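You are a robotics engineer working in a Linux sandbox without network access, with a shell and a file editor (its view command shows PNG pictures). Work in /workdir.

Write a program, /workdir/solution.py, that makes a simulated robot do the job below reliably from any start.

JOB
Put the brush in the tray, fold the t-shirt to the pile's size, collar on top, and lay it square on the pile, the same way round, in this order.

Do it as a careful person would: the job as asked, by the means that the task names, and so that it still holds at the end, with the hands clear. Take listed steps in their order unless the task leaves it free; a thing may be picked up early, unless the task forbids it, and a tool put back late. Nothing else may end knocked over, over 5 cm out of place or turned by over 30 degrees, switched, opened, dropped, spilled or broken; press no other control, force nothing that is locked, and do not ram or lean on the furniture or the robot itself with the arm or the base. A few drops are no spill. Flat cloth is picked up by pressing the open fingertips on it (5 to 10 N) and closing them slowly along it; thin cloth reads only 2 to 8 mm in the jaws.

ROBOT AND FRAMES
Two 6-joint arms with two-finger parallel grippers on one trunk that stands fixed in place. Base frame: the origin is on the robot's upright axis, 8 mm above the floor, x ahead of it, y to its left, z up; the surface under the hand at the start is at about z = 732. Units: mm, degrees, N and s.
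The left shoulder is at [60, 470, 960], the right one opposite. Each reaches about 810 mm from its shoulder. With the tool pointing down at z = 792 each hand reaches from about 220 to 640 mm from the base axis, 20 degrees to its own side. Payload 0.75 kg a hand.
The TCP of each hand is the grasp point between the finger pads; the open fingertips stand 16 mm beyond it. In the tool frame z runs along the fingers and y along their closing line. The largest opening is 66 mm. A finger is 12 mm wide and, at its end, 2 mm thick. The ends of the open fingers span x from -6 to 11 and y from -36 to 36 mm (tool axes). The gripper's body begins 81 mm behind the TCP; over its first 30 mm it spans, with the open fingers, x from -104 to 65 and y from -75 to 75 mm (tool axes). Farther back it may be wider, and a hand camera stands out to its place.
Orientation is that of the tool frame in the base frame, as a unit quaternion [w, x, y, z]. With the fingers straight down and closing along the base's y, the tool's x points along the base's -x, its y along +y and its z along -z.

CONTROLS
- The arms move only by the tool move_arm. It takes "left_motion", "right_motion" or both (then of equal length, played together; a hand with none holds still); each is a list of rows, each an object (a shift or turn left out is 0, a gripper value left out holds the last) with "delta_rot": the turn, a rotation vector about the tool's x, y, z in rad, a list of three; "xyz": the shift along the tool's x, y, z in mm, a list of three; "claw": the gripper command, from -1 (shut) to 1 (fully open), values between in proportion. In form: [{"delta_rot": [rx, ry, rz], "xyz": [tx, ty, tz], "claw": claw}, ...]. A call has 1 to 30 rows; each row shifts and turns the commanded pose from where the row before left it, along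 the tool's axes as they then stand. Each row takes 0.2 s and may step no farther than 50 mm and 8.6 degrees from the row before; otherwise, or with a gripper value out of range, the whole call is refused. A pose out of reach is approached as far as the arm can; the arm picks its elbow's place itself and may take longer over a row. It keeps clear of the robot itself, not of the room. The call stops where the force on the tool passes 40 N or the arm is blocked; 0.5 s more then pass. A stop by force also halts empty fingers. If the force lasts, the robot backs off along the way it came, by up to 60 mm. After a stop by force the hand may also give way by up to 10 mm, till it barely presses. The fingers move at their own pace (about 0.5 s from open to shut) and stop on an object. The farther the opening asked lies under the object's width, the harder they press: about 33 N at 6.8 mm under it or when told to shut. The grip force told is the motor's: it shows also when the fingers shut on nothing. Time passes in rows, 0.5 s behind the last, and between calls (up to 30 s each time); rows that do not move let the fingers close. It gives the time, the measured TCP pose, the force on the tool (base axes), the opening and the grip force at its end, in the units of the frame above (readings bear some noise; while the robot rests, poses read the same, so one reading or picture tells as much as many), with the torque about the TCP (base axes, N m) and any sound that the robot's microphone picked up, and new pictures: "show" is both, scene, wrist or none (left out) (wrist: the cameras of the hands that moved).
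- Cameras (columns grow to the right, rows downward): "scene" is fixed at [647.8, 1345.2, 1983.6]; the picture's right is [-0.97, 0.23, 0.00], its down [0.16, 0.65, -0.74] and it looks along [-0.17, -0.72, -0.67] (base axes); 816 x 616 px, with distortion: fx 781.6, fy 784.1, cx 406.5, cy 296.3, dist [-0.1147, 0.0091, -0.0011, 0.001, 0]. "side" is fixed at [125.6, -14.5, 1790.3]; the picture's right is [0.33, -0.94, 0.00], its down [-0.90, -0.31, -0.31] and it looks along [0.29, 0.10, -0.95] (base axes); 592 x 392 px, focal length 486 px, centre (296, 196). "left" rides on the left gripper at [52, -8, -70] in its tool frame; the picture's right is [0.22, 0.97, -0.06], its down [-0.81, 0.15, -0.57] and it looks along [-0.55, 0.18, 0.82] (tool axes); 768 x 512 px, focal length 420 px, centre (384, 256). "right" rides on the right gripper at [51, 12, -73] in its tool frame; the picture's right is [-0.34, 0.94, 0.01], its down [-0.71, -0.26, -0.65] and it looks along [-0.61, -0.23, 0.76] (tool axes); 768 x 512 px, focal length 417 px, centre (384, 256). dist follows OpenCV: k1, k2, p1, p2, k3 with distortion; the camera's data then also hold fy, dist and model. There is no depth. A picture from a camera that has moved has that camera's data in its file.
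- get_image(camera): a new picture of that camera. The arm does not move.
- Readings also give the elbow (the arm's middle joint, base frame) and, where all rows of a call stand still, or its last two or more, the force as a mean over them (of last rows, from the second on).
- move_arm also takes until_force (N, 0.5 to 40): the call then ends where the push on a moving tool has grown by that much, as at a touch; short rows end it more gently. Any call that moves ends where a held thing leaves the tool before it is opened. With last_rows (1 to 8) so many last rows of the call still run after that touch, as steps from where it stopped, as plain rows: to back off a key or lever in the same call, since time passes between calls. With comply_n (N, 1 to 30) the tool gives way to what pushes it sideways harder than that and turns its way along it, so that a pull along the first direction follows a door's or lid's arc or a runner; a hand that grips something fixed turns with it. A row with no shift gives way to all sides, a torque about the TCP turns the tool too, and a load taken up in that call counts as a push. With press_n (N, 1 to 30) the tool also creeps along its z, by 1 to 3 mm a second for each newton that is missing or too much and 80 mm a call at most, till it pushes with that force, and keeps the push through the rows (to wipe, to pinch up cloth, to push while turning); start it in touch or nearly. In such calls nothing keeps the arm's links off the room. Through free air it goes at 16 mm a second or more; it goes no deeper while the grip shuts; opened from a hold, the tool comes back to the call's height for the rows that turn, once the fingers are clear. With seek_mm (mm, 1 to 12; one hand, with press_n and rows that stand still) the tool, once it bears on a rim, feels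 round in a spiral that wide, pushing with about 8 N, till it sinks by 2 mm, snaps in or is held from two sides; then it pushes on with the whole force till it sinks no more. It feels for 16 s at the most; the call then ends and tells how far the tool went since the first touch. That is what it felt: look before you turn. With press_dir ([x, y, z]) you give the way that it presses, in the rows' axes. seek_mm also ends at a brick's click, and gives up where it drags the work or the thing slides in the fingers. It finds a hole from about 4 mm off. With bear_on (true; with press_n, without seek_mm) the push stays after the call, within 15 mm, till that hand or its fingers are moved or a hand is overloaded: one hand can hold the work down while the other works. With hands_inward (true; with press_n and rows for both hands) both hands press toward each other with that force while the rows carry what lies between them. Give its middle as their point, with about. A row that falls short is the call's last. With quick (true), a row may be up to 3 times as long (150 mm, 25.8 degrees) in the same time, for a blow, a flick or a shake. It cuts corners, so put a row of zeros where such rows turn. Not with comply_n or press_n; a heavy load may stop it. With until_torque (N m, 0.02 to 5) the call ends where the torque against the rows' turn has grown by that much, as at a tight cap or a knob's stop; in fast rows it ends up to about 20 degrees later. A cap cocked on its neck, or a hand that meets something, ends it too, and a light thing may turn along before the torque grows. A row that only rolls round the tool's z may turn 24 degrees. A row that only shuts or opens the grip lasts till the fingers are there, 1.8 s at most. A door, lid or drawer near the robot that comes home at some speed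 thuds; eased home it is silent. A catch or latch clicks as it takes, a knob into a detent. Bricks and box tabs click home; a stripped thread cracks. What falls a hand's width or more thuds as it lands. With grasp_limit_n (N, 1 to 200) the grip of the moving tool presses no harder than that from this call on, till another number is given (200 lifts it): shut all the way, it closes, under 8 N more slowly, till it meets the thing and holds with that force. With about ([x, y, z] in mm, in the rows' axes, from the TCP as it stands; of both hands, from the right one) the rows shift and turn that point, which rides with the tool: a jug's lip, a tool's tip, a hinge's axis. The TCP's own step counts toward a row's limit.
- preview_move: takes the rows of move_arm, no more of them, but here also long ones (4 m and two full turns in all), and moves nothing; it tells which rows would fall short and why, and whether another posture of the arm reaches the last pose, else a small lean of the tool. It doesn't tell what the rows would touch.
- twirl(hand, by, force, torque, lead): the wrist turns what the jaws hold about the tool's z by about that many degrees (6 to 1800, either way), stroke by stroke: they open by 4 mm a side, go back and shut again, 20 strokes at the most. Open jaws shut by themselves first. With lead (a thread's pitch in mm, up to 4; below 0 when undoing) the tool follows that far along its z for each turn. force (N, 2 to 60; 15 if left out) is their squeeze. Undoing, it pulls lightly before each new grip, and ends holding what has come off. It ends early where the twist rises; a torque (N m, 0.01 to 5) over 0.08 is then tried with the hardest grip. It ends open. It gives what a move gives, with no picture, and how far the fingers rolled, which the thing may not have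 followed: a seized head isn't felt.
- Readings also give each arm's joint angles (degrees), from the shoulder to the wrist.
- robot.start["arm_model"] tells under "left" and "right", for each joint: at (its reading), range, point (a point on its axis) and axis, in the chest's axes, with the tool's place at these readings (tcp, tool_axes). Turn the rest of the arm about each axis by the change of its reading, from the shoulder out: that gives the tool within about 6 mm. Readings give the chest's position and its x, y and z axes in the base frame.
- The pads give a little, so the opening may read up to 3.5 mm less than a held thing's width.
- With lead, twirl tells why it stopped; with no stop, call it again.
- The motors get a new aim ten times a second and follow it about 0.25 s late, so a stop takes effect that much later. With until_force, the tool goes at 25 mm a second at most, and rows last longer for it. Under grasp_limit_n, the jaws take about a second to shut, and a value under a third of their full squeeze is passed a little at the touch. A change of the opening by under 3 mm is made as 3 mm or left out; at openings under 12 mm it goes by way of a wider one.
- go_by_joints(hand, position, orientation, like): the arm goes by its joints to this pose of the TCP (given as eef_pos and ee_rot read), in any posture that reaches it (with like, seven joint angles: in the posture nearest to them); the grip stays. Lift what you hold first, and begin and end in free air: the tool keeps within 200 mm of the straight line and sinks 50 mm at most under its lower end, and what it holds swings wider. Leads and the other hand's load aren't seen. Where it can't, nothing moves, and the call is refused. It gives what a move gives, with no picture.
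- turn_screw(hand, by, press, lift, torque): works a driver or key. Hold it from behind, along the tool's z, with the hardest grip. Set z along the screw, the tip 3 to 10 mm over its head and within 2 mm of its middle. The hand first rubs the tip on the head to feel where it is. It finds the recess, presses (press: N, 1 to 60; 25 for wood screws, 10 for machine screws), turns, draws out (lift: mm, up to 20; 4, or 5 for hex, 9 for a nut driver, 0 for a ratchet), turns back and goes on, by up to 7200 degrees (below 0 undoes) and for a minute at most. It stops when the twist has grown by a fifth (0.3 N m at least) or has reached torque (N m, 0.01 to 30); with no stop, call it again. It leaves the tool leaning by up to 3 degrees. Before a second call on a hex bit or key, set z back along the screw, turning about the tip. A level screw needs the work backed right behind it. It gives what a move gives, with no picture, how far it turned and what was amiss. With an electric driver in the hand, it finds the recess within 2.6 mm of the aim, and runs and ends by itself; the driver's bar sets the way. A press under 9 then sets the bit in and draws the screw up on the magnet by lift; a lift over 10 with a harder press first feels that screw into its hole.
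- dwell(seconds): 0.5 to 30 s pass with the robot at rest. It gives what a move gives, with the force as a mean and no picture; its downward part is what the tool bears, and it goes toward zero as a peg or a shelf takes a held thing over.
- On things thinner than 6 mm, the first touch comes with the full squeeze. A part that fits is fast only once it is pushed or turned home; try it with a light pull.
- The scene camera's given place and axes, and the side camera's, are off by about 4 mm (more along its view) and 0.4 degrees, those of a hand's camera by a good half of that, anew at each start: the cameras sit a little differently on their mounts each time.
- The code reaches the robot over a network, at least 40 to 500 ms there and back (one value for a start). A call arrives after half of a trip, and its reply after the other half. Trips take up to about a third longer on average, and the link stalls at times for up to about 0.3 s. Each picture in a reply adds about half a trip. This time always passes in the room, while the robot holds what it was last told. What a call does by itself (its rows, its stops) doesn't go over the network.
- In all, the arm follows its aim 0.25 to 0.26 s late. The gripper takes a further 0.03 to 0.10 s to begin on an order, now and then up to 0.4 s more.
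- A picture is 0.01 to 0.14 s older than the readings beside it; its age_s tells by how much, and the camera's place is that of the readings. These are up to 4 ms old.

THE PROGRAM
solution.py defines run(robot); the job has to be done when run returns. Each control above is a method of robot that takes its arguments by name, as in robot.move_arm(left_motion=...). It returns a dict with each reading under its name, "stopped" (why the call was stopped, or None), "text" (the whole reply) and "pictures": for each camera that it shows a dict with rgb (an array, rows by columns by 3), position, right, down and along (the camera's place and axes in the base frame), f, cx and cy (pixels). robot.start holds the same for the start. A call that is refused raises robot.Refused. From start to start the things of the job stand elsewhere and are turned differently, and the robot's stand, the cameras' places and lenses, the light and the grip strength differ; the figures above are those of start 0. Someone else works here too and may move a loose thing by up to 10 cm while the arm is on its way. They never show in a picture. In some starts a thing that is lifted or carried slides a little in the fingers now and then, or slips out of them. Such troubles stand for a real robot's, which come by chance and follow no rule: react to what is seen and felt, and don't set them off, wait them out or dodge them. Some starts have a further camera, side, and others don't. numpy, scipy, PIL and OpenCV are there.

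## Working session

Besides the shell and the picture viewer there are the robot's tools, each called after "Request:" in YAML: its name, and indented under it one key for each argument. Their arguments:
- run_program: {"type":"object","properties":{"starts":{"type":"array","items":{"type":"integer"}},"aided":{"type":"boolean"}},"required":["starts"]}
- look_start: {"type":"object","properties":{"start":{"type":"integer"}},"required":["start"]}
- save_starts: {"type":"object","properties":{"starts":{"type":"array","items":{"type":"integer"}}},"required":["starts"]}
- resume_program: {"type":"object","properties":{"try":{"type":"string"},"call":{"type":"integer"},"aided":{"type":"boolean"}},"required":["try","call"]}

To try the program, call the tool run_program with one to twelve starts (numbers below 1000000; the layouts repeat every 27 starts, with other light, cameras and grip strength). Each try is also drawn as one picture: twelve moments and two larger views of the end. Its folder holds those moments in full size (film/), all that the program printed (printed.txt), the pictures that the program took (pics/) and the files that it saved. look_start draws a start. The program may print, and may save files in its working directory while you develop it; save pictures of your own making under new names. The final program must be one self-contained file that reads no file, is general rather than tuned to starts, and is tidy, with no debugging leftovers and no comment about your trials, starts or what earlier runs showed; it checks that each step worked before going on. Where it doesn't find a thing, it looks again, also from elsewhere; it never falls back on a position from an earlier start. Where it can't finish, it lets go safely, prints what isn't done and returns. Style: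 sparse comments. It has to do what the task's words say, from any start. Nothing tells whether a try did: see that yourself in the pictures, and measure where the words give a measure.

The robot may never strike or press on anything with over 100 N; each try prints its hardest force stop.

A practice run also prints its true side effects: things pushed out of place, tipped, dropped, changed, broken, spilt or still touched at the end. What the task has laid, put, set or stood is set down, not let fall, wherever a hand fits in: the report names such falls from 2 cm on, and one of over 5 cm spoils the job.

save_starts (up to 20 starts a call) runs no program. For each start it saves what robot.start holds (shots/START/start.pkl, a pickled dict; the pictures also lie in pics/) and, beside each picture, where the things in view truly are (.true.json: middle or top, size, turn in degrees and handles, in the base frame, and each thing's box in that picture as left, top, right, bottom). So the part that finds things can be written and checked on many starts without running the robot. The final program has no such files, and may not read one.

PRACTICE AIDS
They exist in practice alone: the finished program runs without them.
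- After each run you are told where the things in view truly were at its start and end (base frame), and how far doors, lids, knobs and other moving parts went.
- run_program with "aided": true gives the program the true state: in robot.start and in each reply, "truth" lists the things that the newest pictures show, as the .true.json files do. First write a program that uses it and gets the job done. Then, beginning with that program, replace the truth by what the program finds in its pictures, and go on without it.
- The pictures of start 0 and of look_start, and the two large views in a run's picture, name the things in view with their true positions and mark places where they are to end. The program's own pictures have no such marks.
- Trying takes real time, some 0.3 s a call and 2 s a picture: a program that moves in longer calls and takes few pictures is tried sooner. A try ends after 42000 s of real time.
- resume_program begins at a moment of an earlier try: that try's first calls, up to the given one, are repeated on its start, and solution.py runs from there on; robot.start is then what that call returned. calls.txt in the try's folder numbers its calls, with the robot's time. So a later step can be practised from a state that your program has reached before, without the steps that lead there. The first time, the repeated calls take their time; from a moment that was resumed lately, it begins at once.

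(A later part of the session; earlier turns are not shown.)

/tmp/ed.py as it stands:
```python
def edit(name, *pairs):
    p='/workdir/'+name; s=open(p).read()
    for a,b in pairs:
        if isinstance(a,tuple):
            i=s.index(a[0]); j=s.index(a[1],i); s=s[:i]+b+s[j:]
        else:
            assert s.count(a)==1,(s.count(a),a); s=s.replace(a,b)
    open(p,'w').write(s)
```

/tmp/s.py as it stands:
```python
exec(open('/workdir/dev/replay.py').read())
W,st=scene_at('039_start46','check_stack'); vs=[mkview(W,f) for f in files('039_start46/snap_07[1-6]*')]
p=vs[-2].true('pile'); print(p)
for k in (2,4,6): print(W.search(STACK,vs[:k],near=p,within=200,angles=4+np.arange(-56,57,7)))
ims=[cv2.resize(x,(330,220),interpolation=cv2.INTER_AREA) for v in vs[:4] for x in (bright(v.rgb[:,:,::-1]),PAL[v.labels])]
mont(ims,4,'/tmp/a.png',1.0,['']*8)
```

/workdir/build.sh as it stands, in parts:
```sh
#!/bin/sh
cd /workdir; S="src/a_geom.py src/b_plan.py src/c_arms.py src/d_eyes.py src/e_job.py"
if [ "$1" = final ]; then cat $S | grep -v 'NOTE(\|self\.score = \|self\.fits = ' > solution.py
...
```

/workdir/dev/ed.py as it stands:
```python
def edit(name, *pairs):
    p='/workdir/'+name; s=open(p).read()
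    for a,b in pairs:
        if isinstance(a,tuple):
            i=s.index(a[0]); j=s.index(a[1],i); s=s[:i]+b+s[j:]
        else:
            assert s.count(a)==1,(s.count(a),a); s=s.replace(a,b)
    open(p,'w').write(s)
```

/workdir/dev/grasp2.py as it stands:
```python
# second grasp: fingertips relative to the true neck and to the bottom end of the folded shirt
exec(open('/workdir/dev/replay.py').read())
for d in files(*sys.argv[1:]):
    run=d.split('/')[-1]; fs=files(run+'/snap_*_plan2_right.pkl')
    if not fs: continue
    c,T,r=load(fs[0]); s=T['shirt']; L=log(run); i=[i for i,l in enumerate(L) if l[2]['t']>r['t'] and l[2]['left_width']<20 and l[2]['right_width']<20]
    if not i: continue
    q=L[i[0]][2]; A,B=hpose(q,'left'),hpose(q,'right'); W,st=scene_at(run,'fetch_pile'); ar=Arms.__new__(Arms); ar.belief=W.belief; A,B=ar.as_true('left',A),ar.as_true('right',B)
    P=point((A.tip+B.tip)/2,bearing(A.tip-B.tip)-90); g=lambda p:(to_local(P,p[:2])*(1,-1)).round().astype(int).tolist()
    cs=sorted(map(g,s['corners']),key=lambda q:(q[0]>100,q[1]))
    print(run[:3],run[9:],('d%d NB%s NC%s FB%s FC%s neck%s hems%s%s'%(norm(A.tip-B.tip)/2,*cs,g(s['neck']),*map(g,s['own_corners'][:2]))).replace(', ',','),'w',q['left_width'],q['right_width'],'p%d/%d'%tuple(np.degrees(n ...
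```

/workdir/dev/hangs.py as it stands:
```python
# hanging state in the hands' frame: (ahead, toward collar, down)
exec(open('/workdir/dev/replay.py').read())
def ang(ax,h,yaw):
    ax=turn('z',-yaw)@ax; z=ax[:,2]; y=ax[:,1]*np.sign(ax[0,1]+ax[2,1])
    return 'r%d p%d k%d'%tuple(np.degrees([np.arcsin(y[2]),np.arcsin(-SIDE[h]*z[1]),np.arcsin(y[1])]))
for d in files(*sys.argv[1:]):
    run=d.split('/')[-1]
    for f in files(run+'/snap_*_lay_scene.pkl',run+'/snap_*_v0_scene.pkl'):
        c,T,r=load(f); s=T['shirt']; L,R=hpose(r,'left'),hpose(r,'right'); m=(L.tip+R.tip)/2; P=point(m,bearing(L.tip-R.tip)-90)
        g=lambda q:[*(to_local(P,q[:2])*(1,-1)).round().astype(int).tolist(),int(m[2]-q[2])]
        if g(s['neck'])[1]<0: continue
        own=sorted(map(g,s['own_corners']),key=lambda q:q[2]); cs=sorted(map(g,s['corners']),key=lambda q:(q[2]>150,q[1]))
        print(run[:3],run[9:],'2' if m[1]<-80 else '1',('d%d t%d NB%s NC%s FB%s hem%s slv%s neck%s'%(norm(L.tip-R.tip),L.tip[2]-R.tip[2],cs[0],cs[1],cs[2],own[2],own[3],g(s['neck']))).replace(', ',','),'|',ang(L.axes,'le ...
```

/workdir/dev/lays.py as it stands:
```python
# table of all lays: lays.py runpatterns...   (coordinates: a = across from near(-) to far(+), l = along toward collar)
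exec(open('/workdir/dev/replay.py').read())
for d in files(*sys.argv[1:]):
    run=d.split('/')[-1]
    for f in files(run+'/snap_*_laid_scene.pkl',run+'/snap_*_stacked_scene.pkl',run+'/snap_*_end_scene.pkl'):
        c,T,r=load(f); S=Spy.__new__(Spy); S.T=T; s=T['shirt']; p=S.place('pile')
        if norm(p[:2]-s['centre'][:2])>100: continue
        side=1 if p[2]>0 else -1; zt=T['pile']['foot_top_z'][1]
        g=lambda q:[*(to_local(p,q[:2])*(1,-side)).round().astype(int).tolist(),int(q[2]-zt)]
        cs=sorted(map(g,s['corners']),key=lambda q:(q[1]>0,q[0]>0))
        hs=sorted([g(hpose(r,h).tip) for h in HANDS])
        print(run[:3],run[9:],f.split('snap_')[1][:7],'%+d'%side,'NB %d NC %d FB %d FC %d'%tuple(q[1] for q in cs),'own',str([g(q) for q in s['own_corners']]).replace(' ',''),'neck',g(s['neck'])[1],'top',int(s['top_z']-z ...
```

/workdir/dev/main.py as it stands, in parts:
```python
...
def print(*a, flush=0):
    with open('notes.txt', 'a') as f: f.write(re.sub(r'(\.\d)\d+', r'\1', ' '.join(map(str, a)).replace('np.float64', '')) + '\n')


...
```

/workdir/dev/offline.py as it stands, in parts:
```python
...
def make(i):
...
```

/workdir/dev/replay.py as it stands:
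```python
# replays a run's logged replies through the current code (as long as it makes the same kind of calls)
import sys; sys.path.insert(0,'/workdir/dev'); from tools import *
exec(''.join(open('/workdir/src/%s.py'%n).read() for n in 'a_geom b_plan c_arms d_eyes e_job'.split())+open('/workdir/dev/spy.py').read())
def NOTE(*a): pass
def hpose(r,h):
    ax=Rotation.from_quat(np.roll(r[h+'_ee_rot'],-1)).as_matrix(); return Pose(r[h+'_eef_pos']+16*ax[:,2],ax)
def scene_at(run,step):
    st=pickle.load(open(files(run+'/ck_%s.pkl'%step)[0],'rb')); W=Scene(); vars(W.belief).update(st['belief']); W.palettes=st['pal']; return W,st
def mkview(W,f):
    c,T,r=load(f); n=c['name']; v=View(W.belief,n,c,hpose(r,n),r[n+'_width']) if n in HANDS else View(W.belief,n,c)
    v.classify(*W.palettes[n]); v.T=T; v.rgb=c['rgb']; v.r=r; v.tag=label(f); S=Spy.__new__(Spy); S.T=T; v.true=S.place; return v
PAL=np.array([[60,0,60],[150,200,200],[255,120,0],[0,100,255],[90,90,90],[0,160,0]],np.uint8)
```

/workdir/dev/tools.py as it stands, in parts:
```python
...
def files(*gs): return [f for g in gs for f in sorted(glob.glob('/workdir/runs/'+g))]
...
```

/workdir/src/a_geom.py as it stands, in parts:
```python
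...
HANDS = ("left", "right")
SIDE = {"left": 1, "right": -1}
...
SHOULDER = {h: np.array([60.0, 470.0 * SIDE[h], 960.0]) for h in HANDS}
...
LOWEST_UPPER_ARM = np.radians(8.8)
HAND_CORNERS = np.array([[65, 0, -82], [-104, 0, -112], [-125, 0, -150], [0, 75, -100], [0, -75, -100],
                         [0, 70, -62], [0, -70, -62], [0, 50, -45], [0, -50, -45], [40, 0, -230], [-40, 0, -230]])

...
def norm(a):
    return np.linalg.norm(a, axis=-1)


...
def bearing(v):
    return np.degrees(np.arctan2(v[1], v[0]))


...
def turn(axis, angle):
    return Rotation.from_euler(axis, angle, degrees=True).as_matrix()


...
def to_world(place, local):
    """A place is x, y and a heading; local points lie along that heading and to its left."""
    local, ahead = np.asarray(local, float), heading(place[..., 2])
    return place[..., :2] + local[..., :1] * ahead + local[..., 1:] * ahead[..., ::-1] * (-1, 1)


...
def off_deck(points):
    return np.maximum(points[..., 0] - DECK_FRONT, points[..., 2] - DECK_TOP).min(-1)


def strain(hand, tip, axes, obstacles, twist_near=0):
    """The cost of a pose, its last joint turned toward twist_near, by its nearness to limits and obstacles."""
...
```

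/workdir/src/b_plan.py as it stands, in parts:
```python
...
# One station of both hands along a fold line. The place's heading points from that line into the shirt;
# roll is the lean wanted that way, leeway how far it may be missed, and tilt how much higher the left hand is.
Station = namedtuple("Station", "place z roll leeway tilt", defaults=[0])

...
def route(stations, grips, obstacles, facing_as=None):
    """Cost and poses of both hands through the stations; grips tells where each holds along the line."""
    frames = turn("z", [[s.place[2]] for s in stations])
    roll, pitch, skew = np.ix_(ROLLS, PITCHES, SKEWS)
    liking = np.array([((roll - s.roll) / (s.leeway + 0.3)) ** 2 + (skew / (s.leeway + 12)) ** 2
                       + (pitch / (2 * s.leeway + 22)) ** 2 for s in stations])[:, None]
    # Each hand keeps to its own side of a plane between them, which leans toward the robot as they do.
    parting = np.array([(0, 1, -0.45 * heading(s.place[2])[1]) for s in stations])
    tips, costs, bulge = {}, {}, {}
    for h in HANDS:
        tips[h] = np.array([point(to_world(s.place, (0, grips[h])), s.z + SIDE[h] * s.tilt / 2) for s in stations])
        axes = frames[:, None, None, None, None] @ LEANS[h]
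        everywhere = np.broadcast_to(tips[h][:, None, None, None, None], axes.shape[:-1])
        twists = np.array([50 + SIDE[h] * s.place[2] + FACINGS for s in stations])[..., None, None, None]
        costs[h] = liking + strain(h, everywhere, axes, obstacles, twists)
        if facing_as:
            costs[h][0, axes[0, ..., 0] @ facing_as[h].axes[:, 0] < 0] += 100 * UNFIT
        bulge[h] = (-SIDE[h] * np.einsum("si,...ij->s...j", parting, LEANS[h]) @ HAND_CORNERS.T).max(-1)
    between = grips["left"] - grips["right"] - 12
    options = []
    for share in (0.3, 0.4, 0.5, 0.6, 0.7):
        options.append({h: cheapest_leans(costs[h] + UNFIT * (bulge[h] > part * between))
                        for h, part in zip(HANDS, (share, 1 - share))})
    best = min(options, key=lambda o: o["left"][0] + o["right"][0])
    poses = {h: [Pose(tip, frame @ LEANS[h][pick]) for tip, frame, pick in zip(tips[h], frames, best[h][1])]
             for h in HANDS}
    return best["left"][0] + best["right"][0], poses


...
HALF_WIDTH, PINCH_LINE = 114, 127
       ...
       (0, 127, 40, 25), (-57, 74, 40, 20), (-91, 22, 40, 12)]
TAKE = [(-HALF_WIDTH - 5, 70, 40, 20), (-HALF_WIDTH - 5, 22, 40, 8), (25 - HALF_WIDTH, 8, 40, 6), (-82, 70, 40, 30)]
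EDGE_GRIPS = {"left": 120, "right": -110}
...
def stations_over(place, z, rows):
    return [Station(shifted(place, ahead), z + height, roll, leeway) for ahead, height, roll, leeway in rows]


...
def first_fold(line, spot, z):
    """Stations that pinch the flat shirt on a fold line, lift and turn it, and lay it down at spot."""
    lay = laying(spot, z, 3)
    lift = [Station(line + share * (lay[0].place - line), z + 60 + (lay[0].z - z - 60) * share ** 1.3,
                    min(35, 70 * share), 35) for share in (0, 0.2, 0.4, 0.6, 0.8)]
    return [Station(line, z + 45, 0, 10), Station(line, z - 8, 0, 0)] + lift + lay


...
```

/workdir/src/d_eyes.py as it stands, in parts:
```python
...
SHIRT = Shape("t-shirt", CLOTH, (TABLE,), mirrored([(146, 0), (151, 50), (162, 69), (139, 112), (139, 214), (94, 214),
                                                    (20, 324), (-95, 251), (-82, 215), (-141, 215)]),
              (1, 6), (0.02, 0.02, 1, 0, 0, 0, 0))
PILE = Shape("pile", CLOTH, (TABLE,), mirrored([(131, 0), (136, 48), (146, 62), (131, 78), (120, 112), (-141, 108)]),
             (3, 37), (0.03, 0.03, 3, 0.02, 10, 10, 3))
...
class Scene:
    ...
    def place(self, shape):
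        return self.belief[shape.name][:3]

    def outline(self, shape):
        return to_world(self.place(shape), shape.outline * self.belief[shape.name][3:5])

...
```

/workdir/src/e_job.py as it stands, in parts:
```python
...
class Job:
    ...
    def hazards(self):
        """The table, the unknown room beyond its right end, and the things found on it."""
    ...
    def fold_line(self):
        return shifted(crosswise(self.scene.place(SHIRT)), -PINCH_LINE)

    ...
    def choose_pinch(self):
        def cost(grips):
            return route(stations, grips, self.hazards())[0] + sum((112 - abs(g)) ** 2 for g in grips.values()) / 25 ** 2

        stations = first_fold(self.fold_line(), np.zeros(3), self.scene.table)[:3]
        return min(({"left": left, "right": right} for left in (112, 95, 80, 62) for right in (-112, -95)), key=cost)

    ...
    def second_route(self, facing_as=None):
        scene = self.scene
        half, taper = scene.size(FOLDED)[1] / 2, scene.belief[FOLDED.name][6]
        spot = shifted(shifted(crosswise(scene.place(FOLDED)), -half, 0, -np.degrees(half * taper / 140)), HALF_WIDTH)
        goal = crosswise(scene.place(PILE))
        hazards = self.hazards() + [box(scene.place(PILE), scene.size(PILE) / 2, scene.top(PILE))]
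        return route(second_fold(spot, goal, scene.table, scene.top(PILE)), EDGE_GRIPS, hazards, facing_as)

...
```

```bash
cd /workdir && python3 dev/grasp2.py '039*' '04[5-8]*' | cut -c1-130; python3 dev/hangs.py '039*' '04[5-8]*' | grep ' 2 d' | awk '{print $1,$2,$4,$5,$8,$13,$14,$15,$17,$18,$19}'; python3 dev/lays.py '039*' '04[5-8]*' | grep _sta | awk '{print $1,$2,$4,$6,$8,$10,$12,$16,$18}'; cat dev/exp_lay.py dev/queue_lay.txt
```

```text
039 33 d109 NB[-25,-131] NC[-22,132] FB[192,-141] FC[178,117] neck[96,-146] hems[44,-140][72,-101] w 6.8 7.2 p20/9 ['out', 'out']
039 36 d110 NB[-9,-132] NC[-23,136] FB[216,-131] FC[200,144] neck[93,146] hems[93,119][50,136] w 7.5 6.2 p-8/28 ['out', 'out']
039 46 d108 NB[-28,-139] NC[-28,137] FB[210,-132] FC[201,141] neck[87,147] hems[87,130][47,135] w 7.3 6.5 p21/18 ['in', 'out']
039 51 d106 NB[2,-130] NC[-11,135] FB[220,-121] FC[202,145] neck[97,146] hems[91,128][50,135] w 7.2 6.5 p11/19 ['out', 'out']
046 47 d108 NB[-24,-138] NC[-26,133] FB[204,-131] FC[211,139] neck[88,148] hems[85,131][46,133] w 7.3 6.3 p1/19 ['out', 'out']
046 56 d109 NB[-20,-142] NC[-21,133] FB[165,-144] FC[225,126] neck[101,139] hems[100,141][52,135] w 7.1 6.1 p-10/30 ['out', 'out']
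046 62 d106 NB[-11,-136] NC[-28,132] FB[209,-131] FC[199,149] neck[93,147] hems[86,128][40,136] w 8.6 4.8 p30/19 ['in', 'out']
046 65 d109 NB[-23,-137] NC[-30,126] FB[177,-128] FC[202,119] neck[98,138] hems[90,124][44,139] w 7.3 5.1 p-10/30 ['out', 'out']
046 70 d109 NB[-21,-132] NC[-29,128] FB[205,-124] FC[187,154] neck[84,149] hems[68,125][49,102] w 7.2 5.3 p0/30 ['out', 'out']
048 46 d115 NB[-19,-139] NC[-29,129] FB[179,-125] FC[206,146] neck[82,151] hems[88,144][50,135] w 7.5 5.8 p-8/28 ['out', 'out']
048 47 d109 NB[-22,-139] NC[-24,138] FB[198,-135] FC[202,143] neck[91,148] hems[71,124][40,137] w 6.7 6.3 p0/19 ['out', 'out']
048 51 d105 NB[-2,-121] NC[-14,132] FB[216,-117] FC[201,145] neck[97,146] hems[84,132][41,134] w 7.8 6.1 p11/18 ['out', 'out']
048 56 d114 NB[-21,-135] NC[-18,138] FB[161,-141] FC[218,131] neck[108,143] hems[84,133][44,143] w 7.8 5.4 p-10/30 ['out', 'out']
048 62 d112 NB[-12,-130] NC[-24,137] FB[183,-122] FC[206,144] neck[102,145] hems[70,115][43,138] w 7.4 4.8 p30/19 ['in', 'out']
048 65 d110 NB[-24,-138] NC[-25,134] FB[181,-131] FC[219,119] neck[92,139] hems[111,139][33,134] w 7.3 6.5 p-9/29 ['out', 'out']
048 70 d113 NB[-22,-130] NC[-23,141] FB[192,-121] FC[189,154] neck[85,154] hems[71,136][29,123] w 7.2 6.7 p0/19 ['out', 'out']
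039 36 d215 t6 FB[111,-108,277] r70 p32 k1 r30 p30 k6
039 46 d220 t11 FB[85,-125,271] r60 p31 k-1 r29 p6 k-1
039 51 d222 t-1 FB[5,164,23] r57 p29 k1 r33 p11 k-1
046 47 d228 t6 FB[98,-125,260] r68 p35 k0 r31 p20 k6
046 56 d217 t17 FB[16,147,43] r64 p38 k0 r41 p33 k0
046 62 d224 t9 FB[67,-142,286] r77 p27 k-7 r41 p9 k0
046 65 d226 t11 FB[10,153,31] r69 p26 k1 r39 p32 k0
046 70 d229 t-1 FB[22,164,130] r66 p26 k0 r39 p29 k14
039 33 +1 -108 -112 77 118 2 52
039 36 -1 -101 -122 147 105 -8 39
039 46 -1 -82 -125 153 111 -13 35
039 51 -1 -99 -109 143 116 0 40
046 47 -1 -123 -108 80 116 4 46
046 56 -1 -105 -107 96 90 6 51
046 62 -1 -121 -105 102 105 19 34
046 65 -1 -113 -110 85 97 3 70
046 70 -1 -106 -87 76 116 -21 69
048 46 -1 -73 -215 -40 132 50 39
048 47 -1 -107 -109 85 93 -3 56
048 51 -1 -97 -125 81 98 -6 51
048 56 -1 -107 -112 92 91 8 32
048 62 -1 -118 -112 96 101 8 34
048 65 -1 -102 -104 94 103 0 51
048 70 -1 -102 -117 107 98 -17 36
# repeated second lays within a normal run
def rel(job):
    s=SPY.T['shirt']; p=SPY.place('pile'); zt=SPY.T['pile']['foot_top_z'][1]
    f=lambda ps:[[*to_local(p,q[:2]).round().astype(int).tolist(),int(q[2]-zt)] for q in ps]
    c=sorted(f(s['corners']),key=lambda q:(q[1]>0,q[0]>0))
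    return (' NB %d NC %d FB %d FC %d'%tuple(q[1] for q in c)+' al %s own %s neck %s top %d'%([q[0] for q in c],[q[:2] for q in f(s['own_corners'])],f([s['neck']])[0][1],s['top_z']-zt)).replace(', ',',')
def hang(A):
    s=SPY.T['shirt']; L,R=A.pose('left'),A.pose('right'); m=(L.tip+R.tip)/2; P=point(m,bearing(L.tip-R.tip)-90)
    g=lambda q:[*(to_local(P,q[:2])*(1,-1)).round().astype(int).tolist(),int(m[2]-q[2])]
    own=sorted(map(g,s['own_corners']),key=lambda q:q[2])
    return ('t%d end%d hem%s slv%s w%.1f/%.1f'%(L.tip[2]-R.tip[2],-min(g(q)[1] for q in s['corners'])-norm(L.tip-R.tip)/2,own[2],own[3],A.width('left'),A.width('right'))).replace(', ',',')
def EXP(job):
    A=job.arms; W=job.scene; start=int(re.search(r'start(\d+)',os.getcwd())[1]); G={'start':start,'LAY':LAY,'np':np}; exec(open('/workdir/dev/queue.txt').read(),G)
    EDGE_GRIPS.update(G.get('GRIPS',{})); plain=job.lay
    def lay(poses,place):
        if place is job.spot: return plain(poses,place)
        A.carry({h:p[:-len(LAY)] for h,p in poses.items()},35); goal=crosswise(shifted(W.place(PILE),-4)); top=W.top(PILE)
        for i,name in enumerate(G['ORDER']):
            v=G['V'][name]; rows=[(a,z,40,30) for a,z in v['rows'][:-3]]+[(a,z,40,l) for (a,z),l in zip(v['rows'][-3:],(25,20,12))]
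            pre=([(-91,22,40,12),(-60,120,40,30),(-20,220,40,30),(-50,330,40,30)] if i else [])+[(rows[0][0],435,40,40)]; k=len(pre)
            share=[np.clip((r[1]-40)/250,0,1) for r in pre+rows]; lead,tilt,lat=v.get('lead',0),v.get('tilt',0),v.get('lat',0)
            st=[Station(shifted(goal,a+s*lead/2,s*lat,-np.degrees(s*lead/220)),top+z,r,l,s*tilt) for (a,z,r,l),s in zip(pre+rows,share)]
            c,P=route(st,EDGE_GRIPS,job.hazards(),A.command)
            A.carry({h:p[bool(i):k+1] for h,p in P.items()},45); P={h:p[k:] for h,p in P.items()}
            sag={h:np.clip(p[0].tip[2]-A.pose(h).tip[2],-10,20) for h,p in P.items()}
            Q={h:[raised(p,sag[h]*np.clip((r[1]-60)/200,0,1)) for p,r in zip(P[h],rows)] for h in HANDS}
            SPY.dwell(seconds=.5); SPY.tag='hang'+name; SPY.get_image(camera='scene'); hg=hang(A)
            A.carry({h:p[1:] for h,p in Q.items()},v.get('step',21))
            A.settle({h:p[-1] for h,p in P.items()},4); SPY.tag='laid'+name; [SPY.get_image(camera=c) for c in FIXED[:1]+HANDS]
            print('>>',name,'c%d'%c,'sag%d/%d'%tuple(sag.values()),hg,rel(job),round(time.time()-SPY.t0))
            if not job.holds_cloth(): break
        job.let_go(-heading(place[2])); SPY.tag='end'; SPY.get_image(camera='scene'); print('>> end',rel(job))
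    job.lay=lay
tail=[(83,174),(0,127),(-57,74),(-91,22)]
base=[r[:2] for r in LAY]
diag=[(-160,390),(-70,345),(10,295),(105,235)]+tail
dragA=[(-160,390),(-110,340),(-50,295),(30,275),(105,255),(100,215)]+tail
dragB=[(-160,390),(-130,310),(-60,265),(30,245),(115,230),(105,200)]+tail
V=dict(A=dict(rows=base),B=dict(rows=base,tilt=-16),C=dict(rows=diag),D=dict(rows=diag,tilt=-16),E=dict(rows=dragA),F=dict(rows=dragA,tilt=-16),G=dict(rows=dragB,tilt=-8))
ORDER=list(np.random.RandomState(start).permutation(list('ABCEFG')))+['D']
GRIPS={'left':110 if start%2 else 120}
```

```bash
cd /workdir && cat dev/body.py; python3 dev/body.py 2>&1 | tail -30
```

```text
exec(open('/workdir/dev/replay.py').read())
import glob
for d in sorted(glob.glob('/workdir/runs/0[2-9]*')):
    try: L=log(d.split('/')[-1])
    except Exception: continue
    seen=[]
    for *_,r in L:
        for l in r['text'].split('\n'):
            if "robot's body" in l:
                h=l.split()[0]; p=hpose(r,h)
                if any(norm(p.tip-q)<6 for q in seen): continue
                seen.append(p.tip); c=p.tip+HAND_CORNERS@p.axes.T
                print(d[-11:],h,p.tip.round(),'x',p.axes[:,0].round(1),'z',p.axes[:,2].round(1),'w',r[h+'_width'],'deck',off_deck(c).round(),[off_deck(p.tip+np.array([[0,y,z],[0,-y,z]])@p.axes.T).round() for y,z in((60,-50),(70,-60),(75,-70))])
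/021_start0 right [ 264. -192.  755.] x [0.4 0.7 0.6] z [ 0.1  0.6 -0.8] w 8.6 deck 2.0 [np.float64(21.0), np.float64(11.0), np.float64(5.0)]
022_start24 right [ 304. -332.  802.] x [ 0. -1. -0.] z [ 0.6  0.1 -0.8] w 6.3 deck 1.0 [np.float64(44.0), np.float64(30.0), np.float64(20.0)]
/022_start5 right [ 258. -174.  748.] x [-0.3  0.9 -0.3] z [ 0.1 -0.3 -1. ] w 8.8 deck -5.0 [np.float64(14.0), np.float64(3.0), np.float64(-2.0)]
048_start36 right [ 235. -587.  785.] x [-0.6 -0.8 -0. ] z [ 0.  0. -1.] w 65.8 deck -2.0 [np.float64(6.0), np.float64(-2.0), np.float64(-3.0)]
048_start36 right [ 232. -588.  791.] x [-0.6 -0.8 -0. ] z [ 0.  0. -1.] w 65.8 deck -4.0 [np.float64(3.0), np.float64(-4.0), np.float64(4.0)]
049_start46 right [ 211. -519.  772.] x [-0.9 -0.2  0.3] z [-0.3 -0.1 -1. ] w 66.0 deck 13.0 [np.float64(29.0), np.float64(30.0), np.float64(31.0)]
51_start109 right [275. 106. 772.] x [-0.7 -0.5 -0.5] z [ 0.4  0.3 -0.9] w 66.0 deck 10.0 [np.float64(40.0), np.float64(31.0), np.float64(24.0)]
51_start109 right [273. 113. 772.] x [-0.7 -0.5 -0.5] z [ 0.4  0.3 -0.9] w 66.0 deck 8.0 [np.float64(38.0), np.float64(28.0), np.float64(21.0)]
51_start109 right [275. 108. 761.] x [-0.7 -0.4 -0.5] z [ 0.4  0.3 -0.9] w 0.0 deck 10.0 [np.float64(41.0), np.float64(32.0), np.float64(25.0)]
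```

```bash
cd /workdir && python3 - <<'E'
exec(open('dev/ed.py').read())
edit('src/a_geom.py',('''HAND_CORNERS = np.array([[65, 0, -82], [-104, 0, -112], [-125, 0, -150], [0, 75, -100], [0, -75, -100],
                         [0, 70, -62], [0, -70, -62], [0, 50, -45], [0, -50, -45], [40, 0, -230], [-40, 0, -230]])''',
'''HAND_CORNERS = np.array([[65, 20, -82], [65, -20, -82], [-104, 0, -112], [-125, 0, -150], [0, 75, -100], [0, -75, -100],
                         [0, 70, -62], [0, -70, -62], [0, 50, -45], [0, -50, -45], [40, 0, -230], [-40, 0, -230]])'''))
E
sed -n '1,/if __name__/p' dev/offline.py
cat > /tmp/p.py <<'E'
exec(open('/workdir/dev/offline.py').read().split("if __name__")[0])
for i in range(27):
    J=make(i); J=J[0] if isinstance(J,tuple) else J; W=J.scene; p0=W.place(SHIRT).copy()
    lack=norm(to_world(J.fold_line(), (0, -112)) - SHOULDER["right"][:2]) - 615
    o=[]
    for d in (-60,-30,0,30,60,90,120,150):
        W.belief.mean[W.belief.slots[SHIRT.name][:3]]=p0-(0,d,0)
        g=J.choose_pinch(); st=first_fold(J.fold_line(), np.zeros(3), W.table)[:3]
        o.append('%4d(%3d,%3d)'%(min(9999,route(st,g,J.hazards())[0]),g['left'],-g['right']))
    print('%2d'%i,'%4d %4d %4d'%tuple(p0),'lack %4d'%lack,'gap %3d'%(W.outline(SHIRT)[:,1].min()+150-W.outline(PILE)[:,1].max()),*o)
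E
python3 /tmp/p.py
```

```text
# plans all layouts from the truth, without the robot
import sys,time; sys.path.insert(0,'/workdir/dev'); from truth import truth
exec(''.join(open('/workdir/src/%s.py'%n).read() for n in 'a_geom b_plan c_arms d_eyes e_job'.split())+open('/workdir/dev/spy.py').read())
LEAN=[]
def NOTE(job,tag,g=None,c=(),*m):
    if tag=='lean': LEAN.append('%d/%.0f'%(abs(m[0][1]),m[1]))
def make(i):
    T=truth(i); S=Spy.__new__(Spy); S.T=T; q=shifted(S.place('shirt'),20,490,180); T['pile']=T['piles'][-1] if T['piles'] else dict(centre=q,yaw=q[2]-90)
    J=Job.__new__(Job); J.scene=W=Scene(); J.obstacles={}; J.pile=PILE; B=W.belief
    B.mean[B.slots['table']]=T['tray']['foot_top_z'][0]
    W.suppose(SHIRT,S.place('shirt')); W.suppose(PILE,S.place('pile')); W.suppose(TRAY,S.place('tray')+[0,0,90]); W.suppose(BRUSH,S.place('brush'))
    J.obstacles['tray']=W.place(TRAY),W.size(TRAY)/2,W.table+45
    J.right_limit=W.outline(PILE)[:,1].min()-75; home=W.place(PILE); sh=W.place(SHIRT); L=to_local(sh,FLOOR_PLAN)
    clear=(L[...,0]<178)&(L[...,0]>-480)&(L[...,1]<680)&(L[...,1]>-500)
    clear&=~covered(to_world(shifted(home,146+25+100,-45),rectangle(200,170)))&~covered(to_world(shifted(sh,-350,100),rectangle(100,300)))
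    J.clear,J.clutter=clear,~clear&(np.cumsum(clear,0)>8); J.home=home
    return J
if __name__=='__main__':
 0  428   58 -176 lack   78 gap  32 3050(112,112) 1030(112,112) 1018(112,112)   13(112,112)    6(112,112)    3(112,112)    3(112,112)    5(112,112)
 1  380   56 -178 lack   68 gap  19 3051(112, 95) 2030(112, 95) 1021(112, 95)   14(112, 95)   12(112, 95)    9(112, 95)    9(112, 95)    9( 95, 95)
 2  462   73 -177 lack  108 gap  58 3073(112,112) 3043(112,112) 1025(112,112) 1017(112,112)   10( 95,112)    6(112,112)    5(112,112)    6(112,112)
 3  389   35 -177 lack   48 gap  38 3034(112, 95) 1021(112, 95)   15(112, 95)    8(112, 95)    5(112, 95)    4(112, 95)    4( 95, 95)   11( 95, 95)
 4  373   22  180 lack   36 gap  54 3033(112, 95) 3023(112, 95) 2019(112,112) 2015(112,112) 1011(112, 95) 1011(112, 95) 1014(112, 95) 1025(112,112)
 5  434  -40  174 lack   15 gap  32 1019(112,112)   14( 95,112)    8(112,112)    6(112,112)    8(112,112)   10( 80,112)   18( 95,112) 1021( 80,112)
 6  408   49 -174 lack   60 gap  34 3034(112,112) 1022(112,112)   15(112, 95)    8(112, 95)    3(112,112)    2(112,112)    2( 95, 95)    6( 95, 95)
 7  435 -107  175 lack  -46 gap  11   10( 95,112)    6(112,112)    9( 95,112)   12( 80,112)   18( 80,112) 1024( 80,112) 2031( 62,112) 3049( 62,112)
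 8  433 -136 -173 lack -105 gap  39   10(112,112)    6(112,112)   10(112,112)   13( 80,112)   19( 80,112) 1027( 95,112) 2040( 80,112) 3064( 80,112)
 9  408 -165  173 lack -105 gap  46   12(112,112)    9( 80,112)   18( 95,112)   20( 80,112) 1031( 95,112) 2044( 62,112) 3073( 80,112) 3106( 80,112)
10  389   45 -178 lack   59 gap  51 3042(112,112) 1025(112, 95) 1016(112, 95)   11(112, 95)    5(112, 95)    3(112, 95)    3( 95, 95)    6( 95, 95)
11  479   56 -179 lack  104 gap  28 3069(112,112) 3041(112,112) 1025(112,112) 1016( 95,112)   10( 95,112)    8(112,112)    7(112,112)    9( 80,112)
12  441    4 -179 lack   43 gap  56 1026(112,112) 1017(112,112)   10(112,112)    6(112,112)    5(112,112)    6(112,112)    8( 80,112)   13( 80,112)
13  457   24  179 lack   69 gap  54 3040(112,112) 1024(112,112) 1016(112,112)   10(112,112)    7(112,112)    6(112,112)    8(112,112)   11( 80,112)
14  456   39  179 lack   82 gap  62 3053(112,112) 2031(112,112) 1019(112,112)   14( 95,112)    8(112,112)    6(112,112)    7(112,112)    9( 80,112)
15  463   34  178 lack   83 gap  54 3053(112,112) 2031(112,112) 1020(112,112)   14(112,112)    9( 95,112)    7(112,112)    8(112,112)   10( 80,112)
16  379   36 -178 lack   46 gap  36 3036(112, 95) 1024(112, 95) 1016(112, 95)   15(112, 95)   15(112, 95)   15(112, 95)   15( 95, 95)   17(112, 95)
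17  448   69 -178 lack  101 gap  49 3069(112,112) 3041(112,112) 1024(112,112) 1016(112,112)    9(112,112)    5( 95,112)    4(112,112)    6(112,112)
18  432  -11  177 lack   32 gap  40 1023(112,112)   16(112,112)    9( 95,112)    5(112,112)    5(112,112)    7(112,112)    9( 80,112)   18( 95,112)
19  394  -37  175 lack    0 gap  56 1017(112,112)   11(112, 95)    5(112,112)    4(112,112)    5(112,112)    8(112,112)   13( 95, 95)   21( 95,112)
20  445   31  177 lack   77 gap  26 3050(112,112) 1029(112,112) 1018(112,112)   13( 95,112)    8(112,112)    6(112,112)    6(112,112)    9( 80,112)
21  417   36 -177 lack   57 gap  43 2032(112,112) 1020(112,112)   13(112,112)    7(112,112)    3(112,112)    2( 95,112)    4(112,112)    6(112,112)
22  466  -23  173 lack   46 gap   9 1031(112,112) 1019( 95,112)   16(112,112)   10( 95,112)    9( 80,112)   13( 80,112)   19( 80,112) 1026( 80,112)
23  381  -35 -177 lack  -22 gap  63   15(112, 95)   15(112, 95)   15(112, 95)   15(112, 95)   16(112, 95)   18(112, 95)   26(112, 95)   28(112, 95)
24  498 -128 -179 lack  -44 gap  65   13( 80,112)   13( 80,112)   18( 80,112) 1025( 80,112) 2031( 62,112) 2049( 62,112) 3083( 80,112) 3117( 80,112)
25  448   60 -176 lack   88 gap  46 3051(112,112) 1030(112,112) 1019(112,112)   13(112,112)    7(112,112)    4(112,112)    4(112,112)    6(112,112)
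26  410   28 -178 lack   50 gap  21 2031(112,112) 1019(112,112)   13(112,112)    7(112,112)    2(112,112)    3(112,112)    5(112,112)    6(112,112)
```

```bash
cd /workdir && cat > /tmp/p.py <<'E'
exec(open('/workdir/dev/offline.py').read().split("if __name__")[0])
for i in (1,4,16,23):
    J=make(i); W=J.scene; p0=W.place(SHIRT).copy()
    lack=norm(to_world(J.fold_line(), (0, -112)) - SHOULDER["right"][:2]) - 615
    for d in (lack-20,lack,lack+20):
      W.belief.mean[W.belief.slots[SHIRT.name][:3]]=p0-(0,d,0)
      for g in ({'left':112,'right':-95},{'left':112,'right':-80},{'left':120,'right':-80},{'left':120,'right':-65}):
        st=first_fold(J.fold_line(), np.zeros(3), W.table)[:3]; c,P=route(st,g,J.hazards())
        print(i,round(W.table),round(d-lack),*g.values(),round(c),[(h[0],P[h][1].tip.round(),P[h][1].axes[:,0].round(1),round(float(strain(h,*P[h][1],J.hazards()))),round(off_deck(P[h][1].tip+HAND_CORNERS@P[h][1].axes.T))) for h in HANDS].__repr__().replace('array','').replace(' ',''))
E
python3 /tmp/p.py
```

```text
1 743 -20 112 -95 13 [('l',([489.,138.,735.]),([1.,0.,0.]),0,183),('r',([283.,134.,735.]),([-0.8,-0.3,-0.5]),2,3)]
1 743 -20 112 -80 9 [('l',([489.,138.,735.]),([-1.,-0.,0.]),0,242),('r',([298.,134.,735.]),([-0.8,-0.3,-0.5]),2,18)]
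1 743 -20 120 -80 9 [('l',([497.,138.,735.]),([-1.,-0.,0.]),0,250),('r',([298.,134.,735.]),([-0.8,-0.3,-0.5]),2,18)]
1 743 -20 120 -65 9 [('l',([497.,138.,735.]),([-1.,-0.,0.]),0,250),('r',([313.,134.,735.]),([-0.7,-0.3,-0.6]),1,28)]
1 743 0 112 -95 13 [('l',([489.,118.,735.]),([1.,0.,0.]),0,183),('r',([283.,114.,735.]),([-0.8,-0.3,-0.5]),2,3)]
1 743 0 112 -80 5 [('l',([489.,118.,735.]),([-1.,-0.,0.]),0,242),('r',([298.,114.,735.]),([-0.8,-0.2,-0.5]),1,16)]
1 743 0 120 -80 5 [('l',([497.,118.,735.]),([-1.,-0.,0.]),0,250),('r',([298.,114.,735.]),([-0.8,-0.2,-0.5]),1,16)]
1 743 0 120 -65 6 [('l',([497.,118.,735.]),([-1.,-0.,0.]),0,250),('r',([313.,114.,735.]),([-0.8,-0.2,-0.5]),2,31)]
1 743 20 112 -95 9 [('l',([489.,98.,735.]),([1.,0.,0.]),0,183),('r',([283.,94.,735.]),([-0.9,-0.,-0.5]),2,3)]
1 743 20 112 -80 4 [('l',([489.,98.,735.]),([-1.,-0.,0.]),0,242),('r',([298.,94.,735.]),([-0.8,-0.2,-0.5]),0,16)]
1 743 20 120 -80 4 [('l',([497.,98.,735.]),([-1.,-0.,-0.2]),0,236),('r',([298.,94.,735.]),([-0.8,-0.2,-0.5]),0,16)]
1 743 20 120 -65 4 [('l',([497.,98.,735.]),([-1.,-0.,-0.2]),0,236),('r',([313.,94.,735.]),([-0.8,-0.2,-0.5]),0,31)]
4 747 -20 112 -95 3013 [('l',([486.,133.,739.]),([1.,0.,0.]),0,178),('r',([278.,133.,739.]),([-0.8,-0.5,-0.3]),2,9)]
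4 747 -20 112 -80 9 [('l',([486.,133.,739.]),([-1.,0.,0.]),0,238),('r',([294.,133.,739.]),([-0.8,-0.3,-0.5]),2,13)]
4 747 -20 120 -80 9 [('l',([494.,133.,739.]),([-1.,0.,0.]),0,246),('r',([294.,133.,739.]),([-0.8,-0.3,-0.5]),2,13)]
4 747 -20 120 -65 9 [('l',([494.,133.,739.]),([-1.,0.,0.]),0,246),('r',([308.,133.,739.]),([-0.7,-0.3,-0.6]),1,23)]
4 747 0 112 -95 3007 [('l',([486.,113.,739.]),([1.,0.,0.]),0,178),('r',([278.,113.,739.]),([-0.9,-0.2,-0.3]),2,5)]
4 747 0 112 -80 5 [('l',([486.,113.,739.]),([-1.,0.,0.]),0,238),('r',([294.,113.,739.]),([-0.9,-0.2,-0.5]),1,12)]
4 747 0 120 -80 5 [('l',([494.,113.,739.]),([-1.,0.,0.]),0,246),('r',([294.,113.,739.]),([-0.9,-0.2,-0.5]),1,12)]
4 747 0 120 -65 6 [('l',([494.,113.,739.]),([-1.,0.,0.]),0,246),('r',([308.,113.,739.]),([-0.9,-0.2,-0.5]),2,27)]
4 747 20 112 -95 1011 [('l',([486.,93.,739.]),([1.,0.,0.]),0,178),('r',([278.,93.,739.]),([-0.9,-0.3,-0.3]),1,6)]
4 747 20 112 -80 4 [('l',([486.,93.,739.]),([-1.,0.,0.]),0,238),('r',([294.,93.,739.]),([-0.9,0.,-0.5]),1,14)]
4 747 20 120 -80 4 [('l',([494.,93.,739.]),([-1.,0.,-0.2]),0,232),('r',([294.,93.,739.]),([-0.9,0.,-0.5]),1,14)]
4 747 20 120 -65 4 [('l',([494.,93.,739.]),([-1.,0.,-0.2]),0,232),('r',([308.,93.,739.]),([-0.9,-0.2,-0.5]),0,27)]
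16 739 -20 112 -95 15 [('l',([488.,140.,731.]),([1.,0.,0.]),0,181),('r',([281.,133.,731.]),([-0.7,-0.5,-0.5]),1,5)]
16 739 -20 112 -80 9 [('l',([488.,140.,731.]),([-1.,-0.,0.]),0,240),('r',([296.,134.,731.]),([-0.8,-0.3,-0.5]),2,16)]
16 739 -20 120 -80 9 [('l',([496.,140.,731.]),([-1.,-0.,0.]),0,248),('r',([296.,134.,731.]),([-0.8,-0.3,-0.5]),2,16)]
16 739 -20 120 -65 9 [('l',([496.,140.,731.]),([-1.,-0.,0.]),0,248),('r',([311.,134.,731.]),([-0.7,-0.3,-0.6]),1,25)]
16 739 0 112 -95 15 [('l',([488.,120.,731.]),([1.,0.,0.]),0,181),('r',([281.,113.,731.]),([-0.7,-0.5,-0.5]),1,5)]
16 739 0 112 -80 5 [('l',([488.,120.,731.]),([-1.,-0.,0.]),0,240),('r',([296.,114.,731.]),([-0.8,-0.2,-0.5]),1,14)]
16 739 0 120 -80 5 [('l',([496.,120.,731.]),([-1.,-0.,0.]),0,248),('r',([296.,114.,731.]),([-0.8,-0.2,-0.5]),1,14)]
16 739 0 120 -65 6 [('l',([496.,120.,731.]),([-1.,-0.,0.]),0,248),('r',([311.,114.,731.]),([-0.8,-0.2,-0.5]),2,29)]
16 739 20 112 -95 15 [('l',([488.,100.,731.]),([1.,0.,0.]),0,181),('r',([281.,93.,731.]),([-0.7,-0.5,-0.5]),1,5)]
16 739 20 112 -80 4 [('l',([488.,100.,731.]),([-1.,-0.,0.]),0,240),('r',([296.,94.,731.]),([-0.8,-0.2,-0.5]),0,14)]
16 739 20 120 -80 4 [('l',([496.,100.,731.]),([-1.,-0.,-0.2]),0,234),('r',([296.,94.,731.]),([-0.8,-0.2,-0.5]),0,14)]
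16 739 20 120 -65 4 [('l',([496.,100.,731.]),([-1.,-0.,-0.2]),0,234),('r',([311.,94.,731.]),([-0.8,-0.2,-0.5]),0,29)]
23 734 -20 112 -95 15 [('l',([487.,140.,726.]),([1.,0.,0.]),0,180),('r',([280.,130.,726.]),([-0.7,-0.5,-0.5]),1,6)]
23 734 -20 112 -80 8 [('l',([487.,140.,726.]),([-1.,-0.,0.]),0,239),('r',([295.,131.,726.]),([-0.8,-0.3,-0.5]),1,16)]
23 734 -20 120 -80 8 [('l',([495.,141.,726.]),([-1.,-0.,0.]),0,247),('r',([295.,131.,726.]),([-0.8,-0.3,-0.5]),1,16)]
23 734 -20 120 -65 9 [('l',([495.,141.,726.]),([-1.,-0.,0.]),0,247),('r',([310.,131.,726.]),([-0.8,-0.3,-0.5]),2,31)]
23 734 0 112 -95 15 [('l',([487.,120.,726.]),([1.,0.,0.]),0,180),('r',([280.,110.,726.]),([-0.7,-0.5,-0.5]),1,6)]
23 734 0 112 -80 5 [('l',([487.,120.,726.]),([-1.,-0.,0.]),0,239),('r',([295.,111.,726.]),([-0.8,-0.2,-0.5]),1,14)]
23 734 0 120 -80 5 [('l',([495.,121.,726.]),([-1.,-0.,0.]),0,247),('r',([295.,111.,726.]),([-0.8,-0.2,-0.5]),1,14)]
23 734 0 120 -65 5 [('l',([495.,121.,726.]),([-1.,-0.,0.]),0,247),('r',([310.,111.,726.]),([-0.8,-0.2,-0.5]),1,29)]
23 734 20 112 -95 15 [('l',([487.,100.,726.]),([1.,0.,0.]),0,180),('r',([280.,90.,726.]),([-0.7,-0.5,-0.5]),1,6)]
23 734 20 112 -80 4 [('l',([487.,100.,726.]),([-1.,-0.,0.]),0,239),('r',([295.,91.,726.]),([-0.9,-0.,-0.5]),1,15)]
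23 734 20 120 -80 4 [('l',([495.,101.,726.]),([-1.,-0.,-0.2]),0,234),('r',([295.,91.,726.]),([-0.9,-0.,-0.5]),1,15)]
23 734 20 120 -65 4 [('l',([495.,101.,726.]),([-1.,-0.,-0.2]),0,234),('r',([310.,91.,726.]),([-0.8,-0.2,-0.5]),0,29)]
```

```bash
cd /workdir && python3 - <<'E'
exec(open('dev/ed.py').read())
edit('src/e_job.py',('for right in (-112, -95)), key=cost)','for right in (-112, -98, -85, -72)), key=cost)'))
edit('src/b_plan.py',
('''# roll is the lean wanted that way, leeway how far it may be missed, and tilt how much higher the left hand is.
Station = namedtuple("Station", "place z roll leeway tilt", defaults=[0])''',
'''# roll is the lean wanted that way and leeway how far it may be missed. The left hand's fingers point
# toward the right hand by at least pitch, and it is higher by tilt.
Station = namedtuple("Station", "place z roll leeway pitch tilt", defaults=[-90, 0])'''),
('''        if facing_as:
''','''        if h == "left":
            costs[h] += np.array([(np.minimum(pitch - s.pitch, 0) / 4) ** 2 for s in stations])[:, None]
        if facing_as:
'''),
('''(25 - HALF_WIDTH, 8, 40, 6), ''','''(25 - HALF_WIDTH, 8, 40, 6, 40), '''),
('''z + height, roll, leeway) for ahead, height, roll, leeway in rows]''','''z + height, *leans) for ahead, height, *leans in rows]'''))
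E
cat > dev/pitch.py <<'E'
exec(open('/workdir/dev/replay.py').read())
def ang(ax,h,yaw):
    ax=turn('z',-yaw)@ax; z=ax[:,2]; y=ax[:,1]*np.sign(ax[0,1]+ax[2,1])
    return '%d/%d/%d'%tuple(np.degrees([np.arcsin(y[2]),np.arcsin(-SIDE[h]*z[1]),np.arcsin(y[1])]).round())
for f in files(*[a+'/ck_fetch_pile.pkl' for a in sys.argv[1:]]):
    run=f.split('/')[-2]; W,st=scene_at(run,'fetch_pile'); J=Job.__new__(Job); vars(J).update(st['job']); J.scene=W
    c,P=J.second_route(); yw=[bearing(a.tip-b.tip)-90 for a,b in zip(*P.values())]
    print(run[:3],run[9:],J.spot,W.place(PILE).round(),round(c),*[('in ' if SIDE[h]*P[h][2].axes[1,0]<0 else 'out ')+' '.join(ang(P[h][i].axes,h,yw[i]) for i in (2,5,7,9,10,12,14))+' |' for h in HANDS])
E
python3 dev/pitch.py '048*' '051*'
```

```text
048 36 [570.  70. -15.] [ 320. -658.   -6.] 14462 out 29/29/-10 10/49/-10 -9/42/-30 -9/42/-30 -9/42/-30 -9/42/-30 -9/42/-30 | in 28/28/20 20/29/-10 9/-42/-30 37/-46/-20 37/-46/-20 37/-46/-20 19/-46/-20 |
048 46 [570. 126. -15.] [ 421. -212.  -81.] 32 out 26/34/-30 39/39/-10 50/40/0 40/40/0 40/40/0 40/40/0 40/40/0 | out 40/20/0 70/20/0 40/20/0 40/20/0 40/20/0 40/20/0 40/30/0 |
048 47 [570.  98. -15.] [ 403. -240.  -89.] 27 out 28/37/-20 40/40/0 50/40/0 50/40/0 50/40/0 40/40/0 40/40/0 | out 40/20/0 60/20/0 30/20/0 40/0/0 40/0/0 40/0/0 40/0/0 |
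048 51 [600.  98. -15.] [ 424. -247.  -91.] 45 out 29/39/-10 40/40/0 50/40/0 49/39/10 49/39/10 29/39/10 39/39/10 | out 40/20/0 60/20/0 40/0/0 40/0/0 40/0/0 40/0/0 40/0/0 |
048 56 [570. 126. -15.] [ 414. -218.  -87.] 31 out 28/28/-20 40/30/0 60/30/0 50/30/0 50/30/0 40/30/0 40/30/0 | out 40/20/0 60/30/0 39/29/10 39/29/10 39/29/10 39/29/10 39/29/10 |
048 62 [570. 126. -15.] [ 408. -225.  -90.] 34 out 26/26/-30 40/30/0 50/30/0 50/30/0 50/30/0 40/30/0 40/30/0 | out 40/20/0 70/20/0 40/0/0 40/0/0 40/0/0 40/0/0 40/0/0 |
048 65 [570. 126. -15.] [ 430. -225.  -95.] 36 out 26/34/-30 39/39/-10 40/40/0 50/40/0 50/40/0 40/30/0 40/30/0 | out 40/20/0 60/30/0 30/30/0 40/10/0 40/10/0 40/10/0 40/10/0 |
048 70 [450. 154.   0.] [ 420. -220.  -88.] 29 out 34/34/-30 39/39/-10 40/40/0 40/40/0 40/40/0 50/40/0 40/40/0 | out 40/0/0 70/0/0 30/0/0 40/0/0 40/0/0 40/0/0 40/0/0 |
051 109 [480. 126. -15.] [ 401. -248.  -91.] 37 out 42/26/-30 49/29/-10 60/30/0 60/30/0 60/30/0 40/30/0 40/30/0 | out 39/29/10 49/29/10 29/29/10 39/29/10 39/29/10 37/28/20 37/28/20 |
051 111 [510. 126. -15.] [ 420. -239.  -90.] 33 out 42/26/-30 40/30/0 60/30/0 60/30/0 60/30/0 40/30/0 40/30/0 | out 40/20/0 60/20/0 40/10/0 40/0/0 40/0/0 40/0/0 40/0/0 |
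051 112 [450. 126.   0.] [ 416. -231.  -88.] 46 out 17/34/-30 40/40/0 50/40/0 50/40/0 50/40/0 40/40/0 40/40/0 | out 40/0/0 60/0/0 30/0/0 40/0/0 40/0/0 40/0/0 40/0/0 |
051 117 [570.  98. -15.] [ 396. -249.  -87.] 82 in 17/-17/-30 39/10/-10 68/29/-10 59/29/-10 59/29/-10 39/29/-10 28/28/-20 | out 40/20/0 60/20/0 29/20/10 39/20/10 39/20/10 39/20/10 39/29/10 |
051 118 [510. 126. -15.] [ 420. -248.  -86.] 36 out 20/39/-10 40/40/0 60/40/0 50/40/0 50/40/0 40/40/0 40/40/0 | out 40/20/0 50/30/0 40/30/0 40/30/0 40/30/0 30/30/0 40/30/0 |
```

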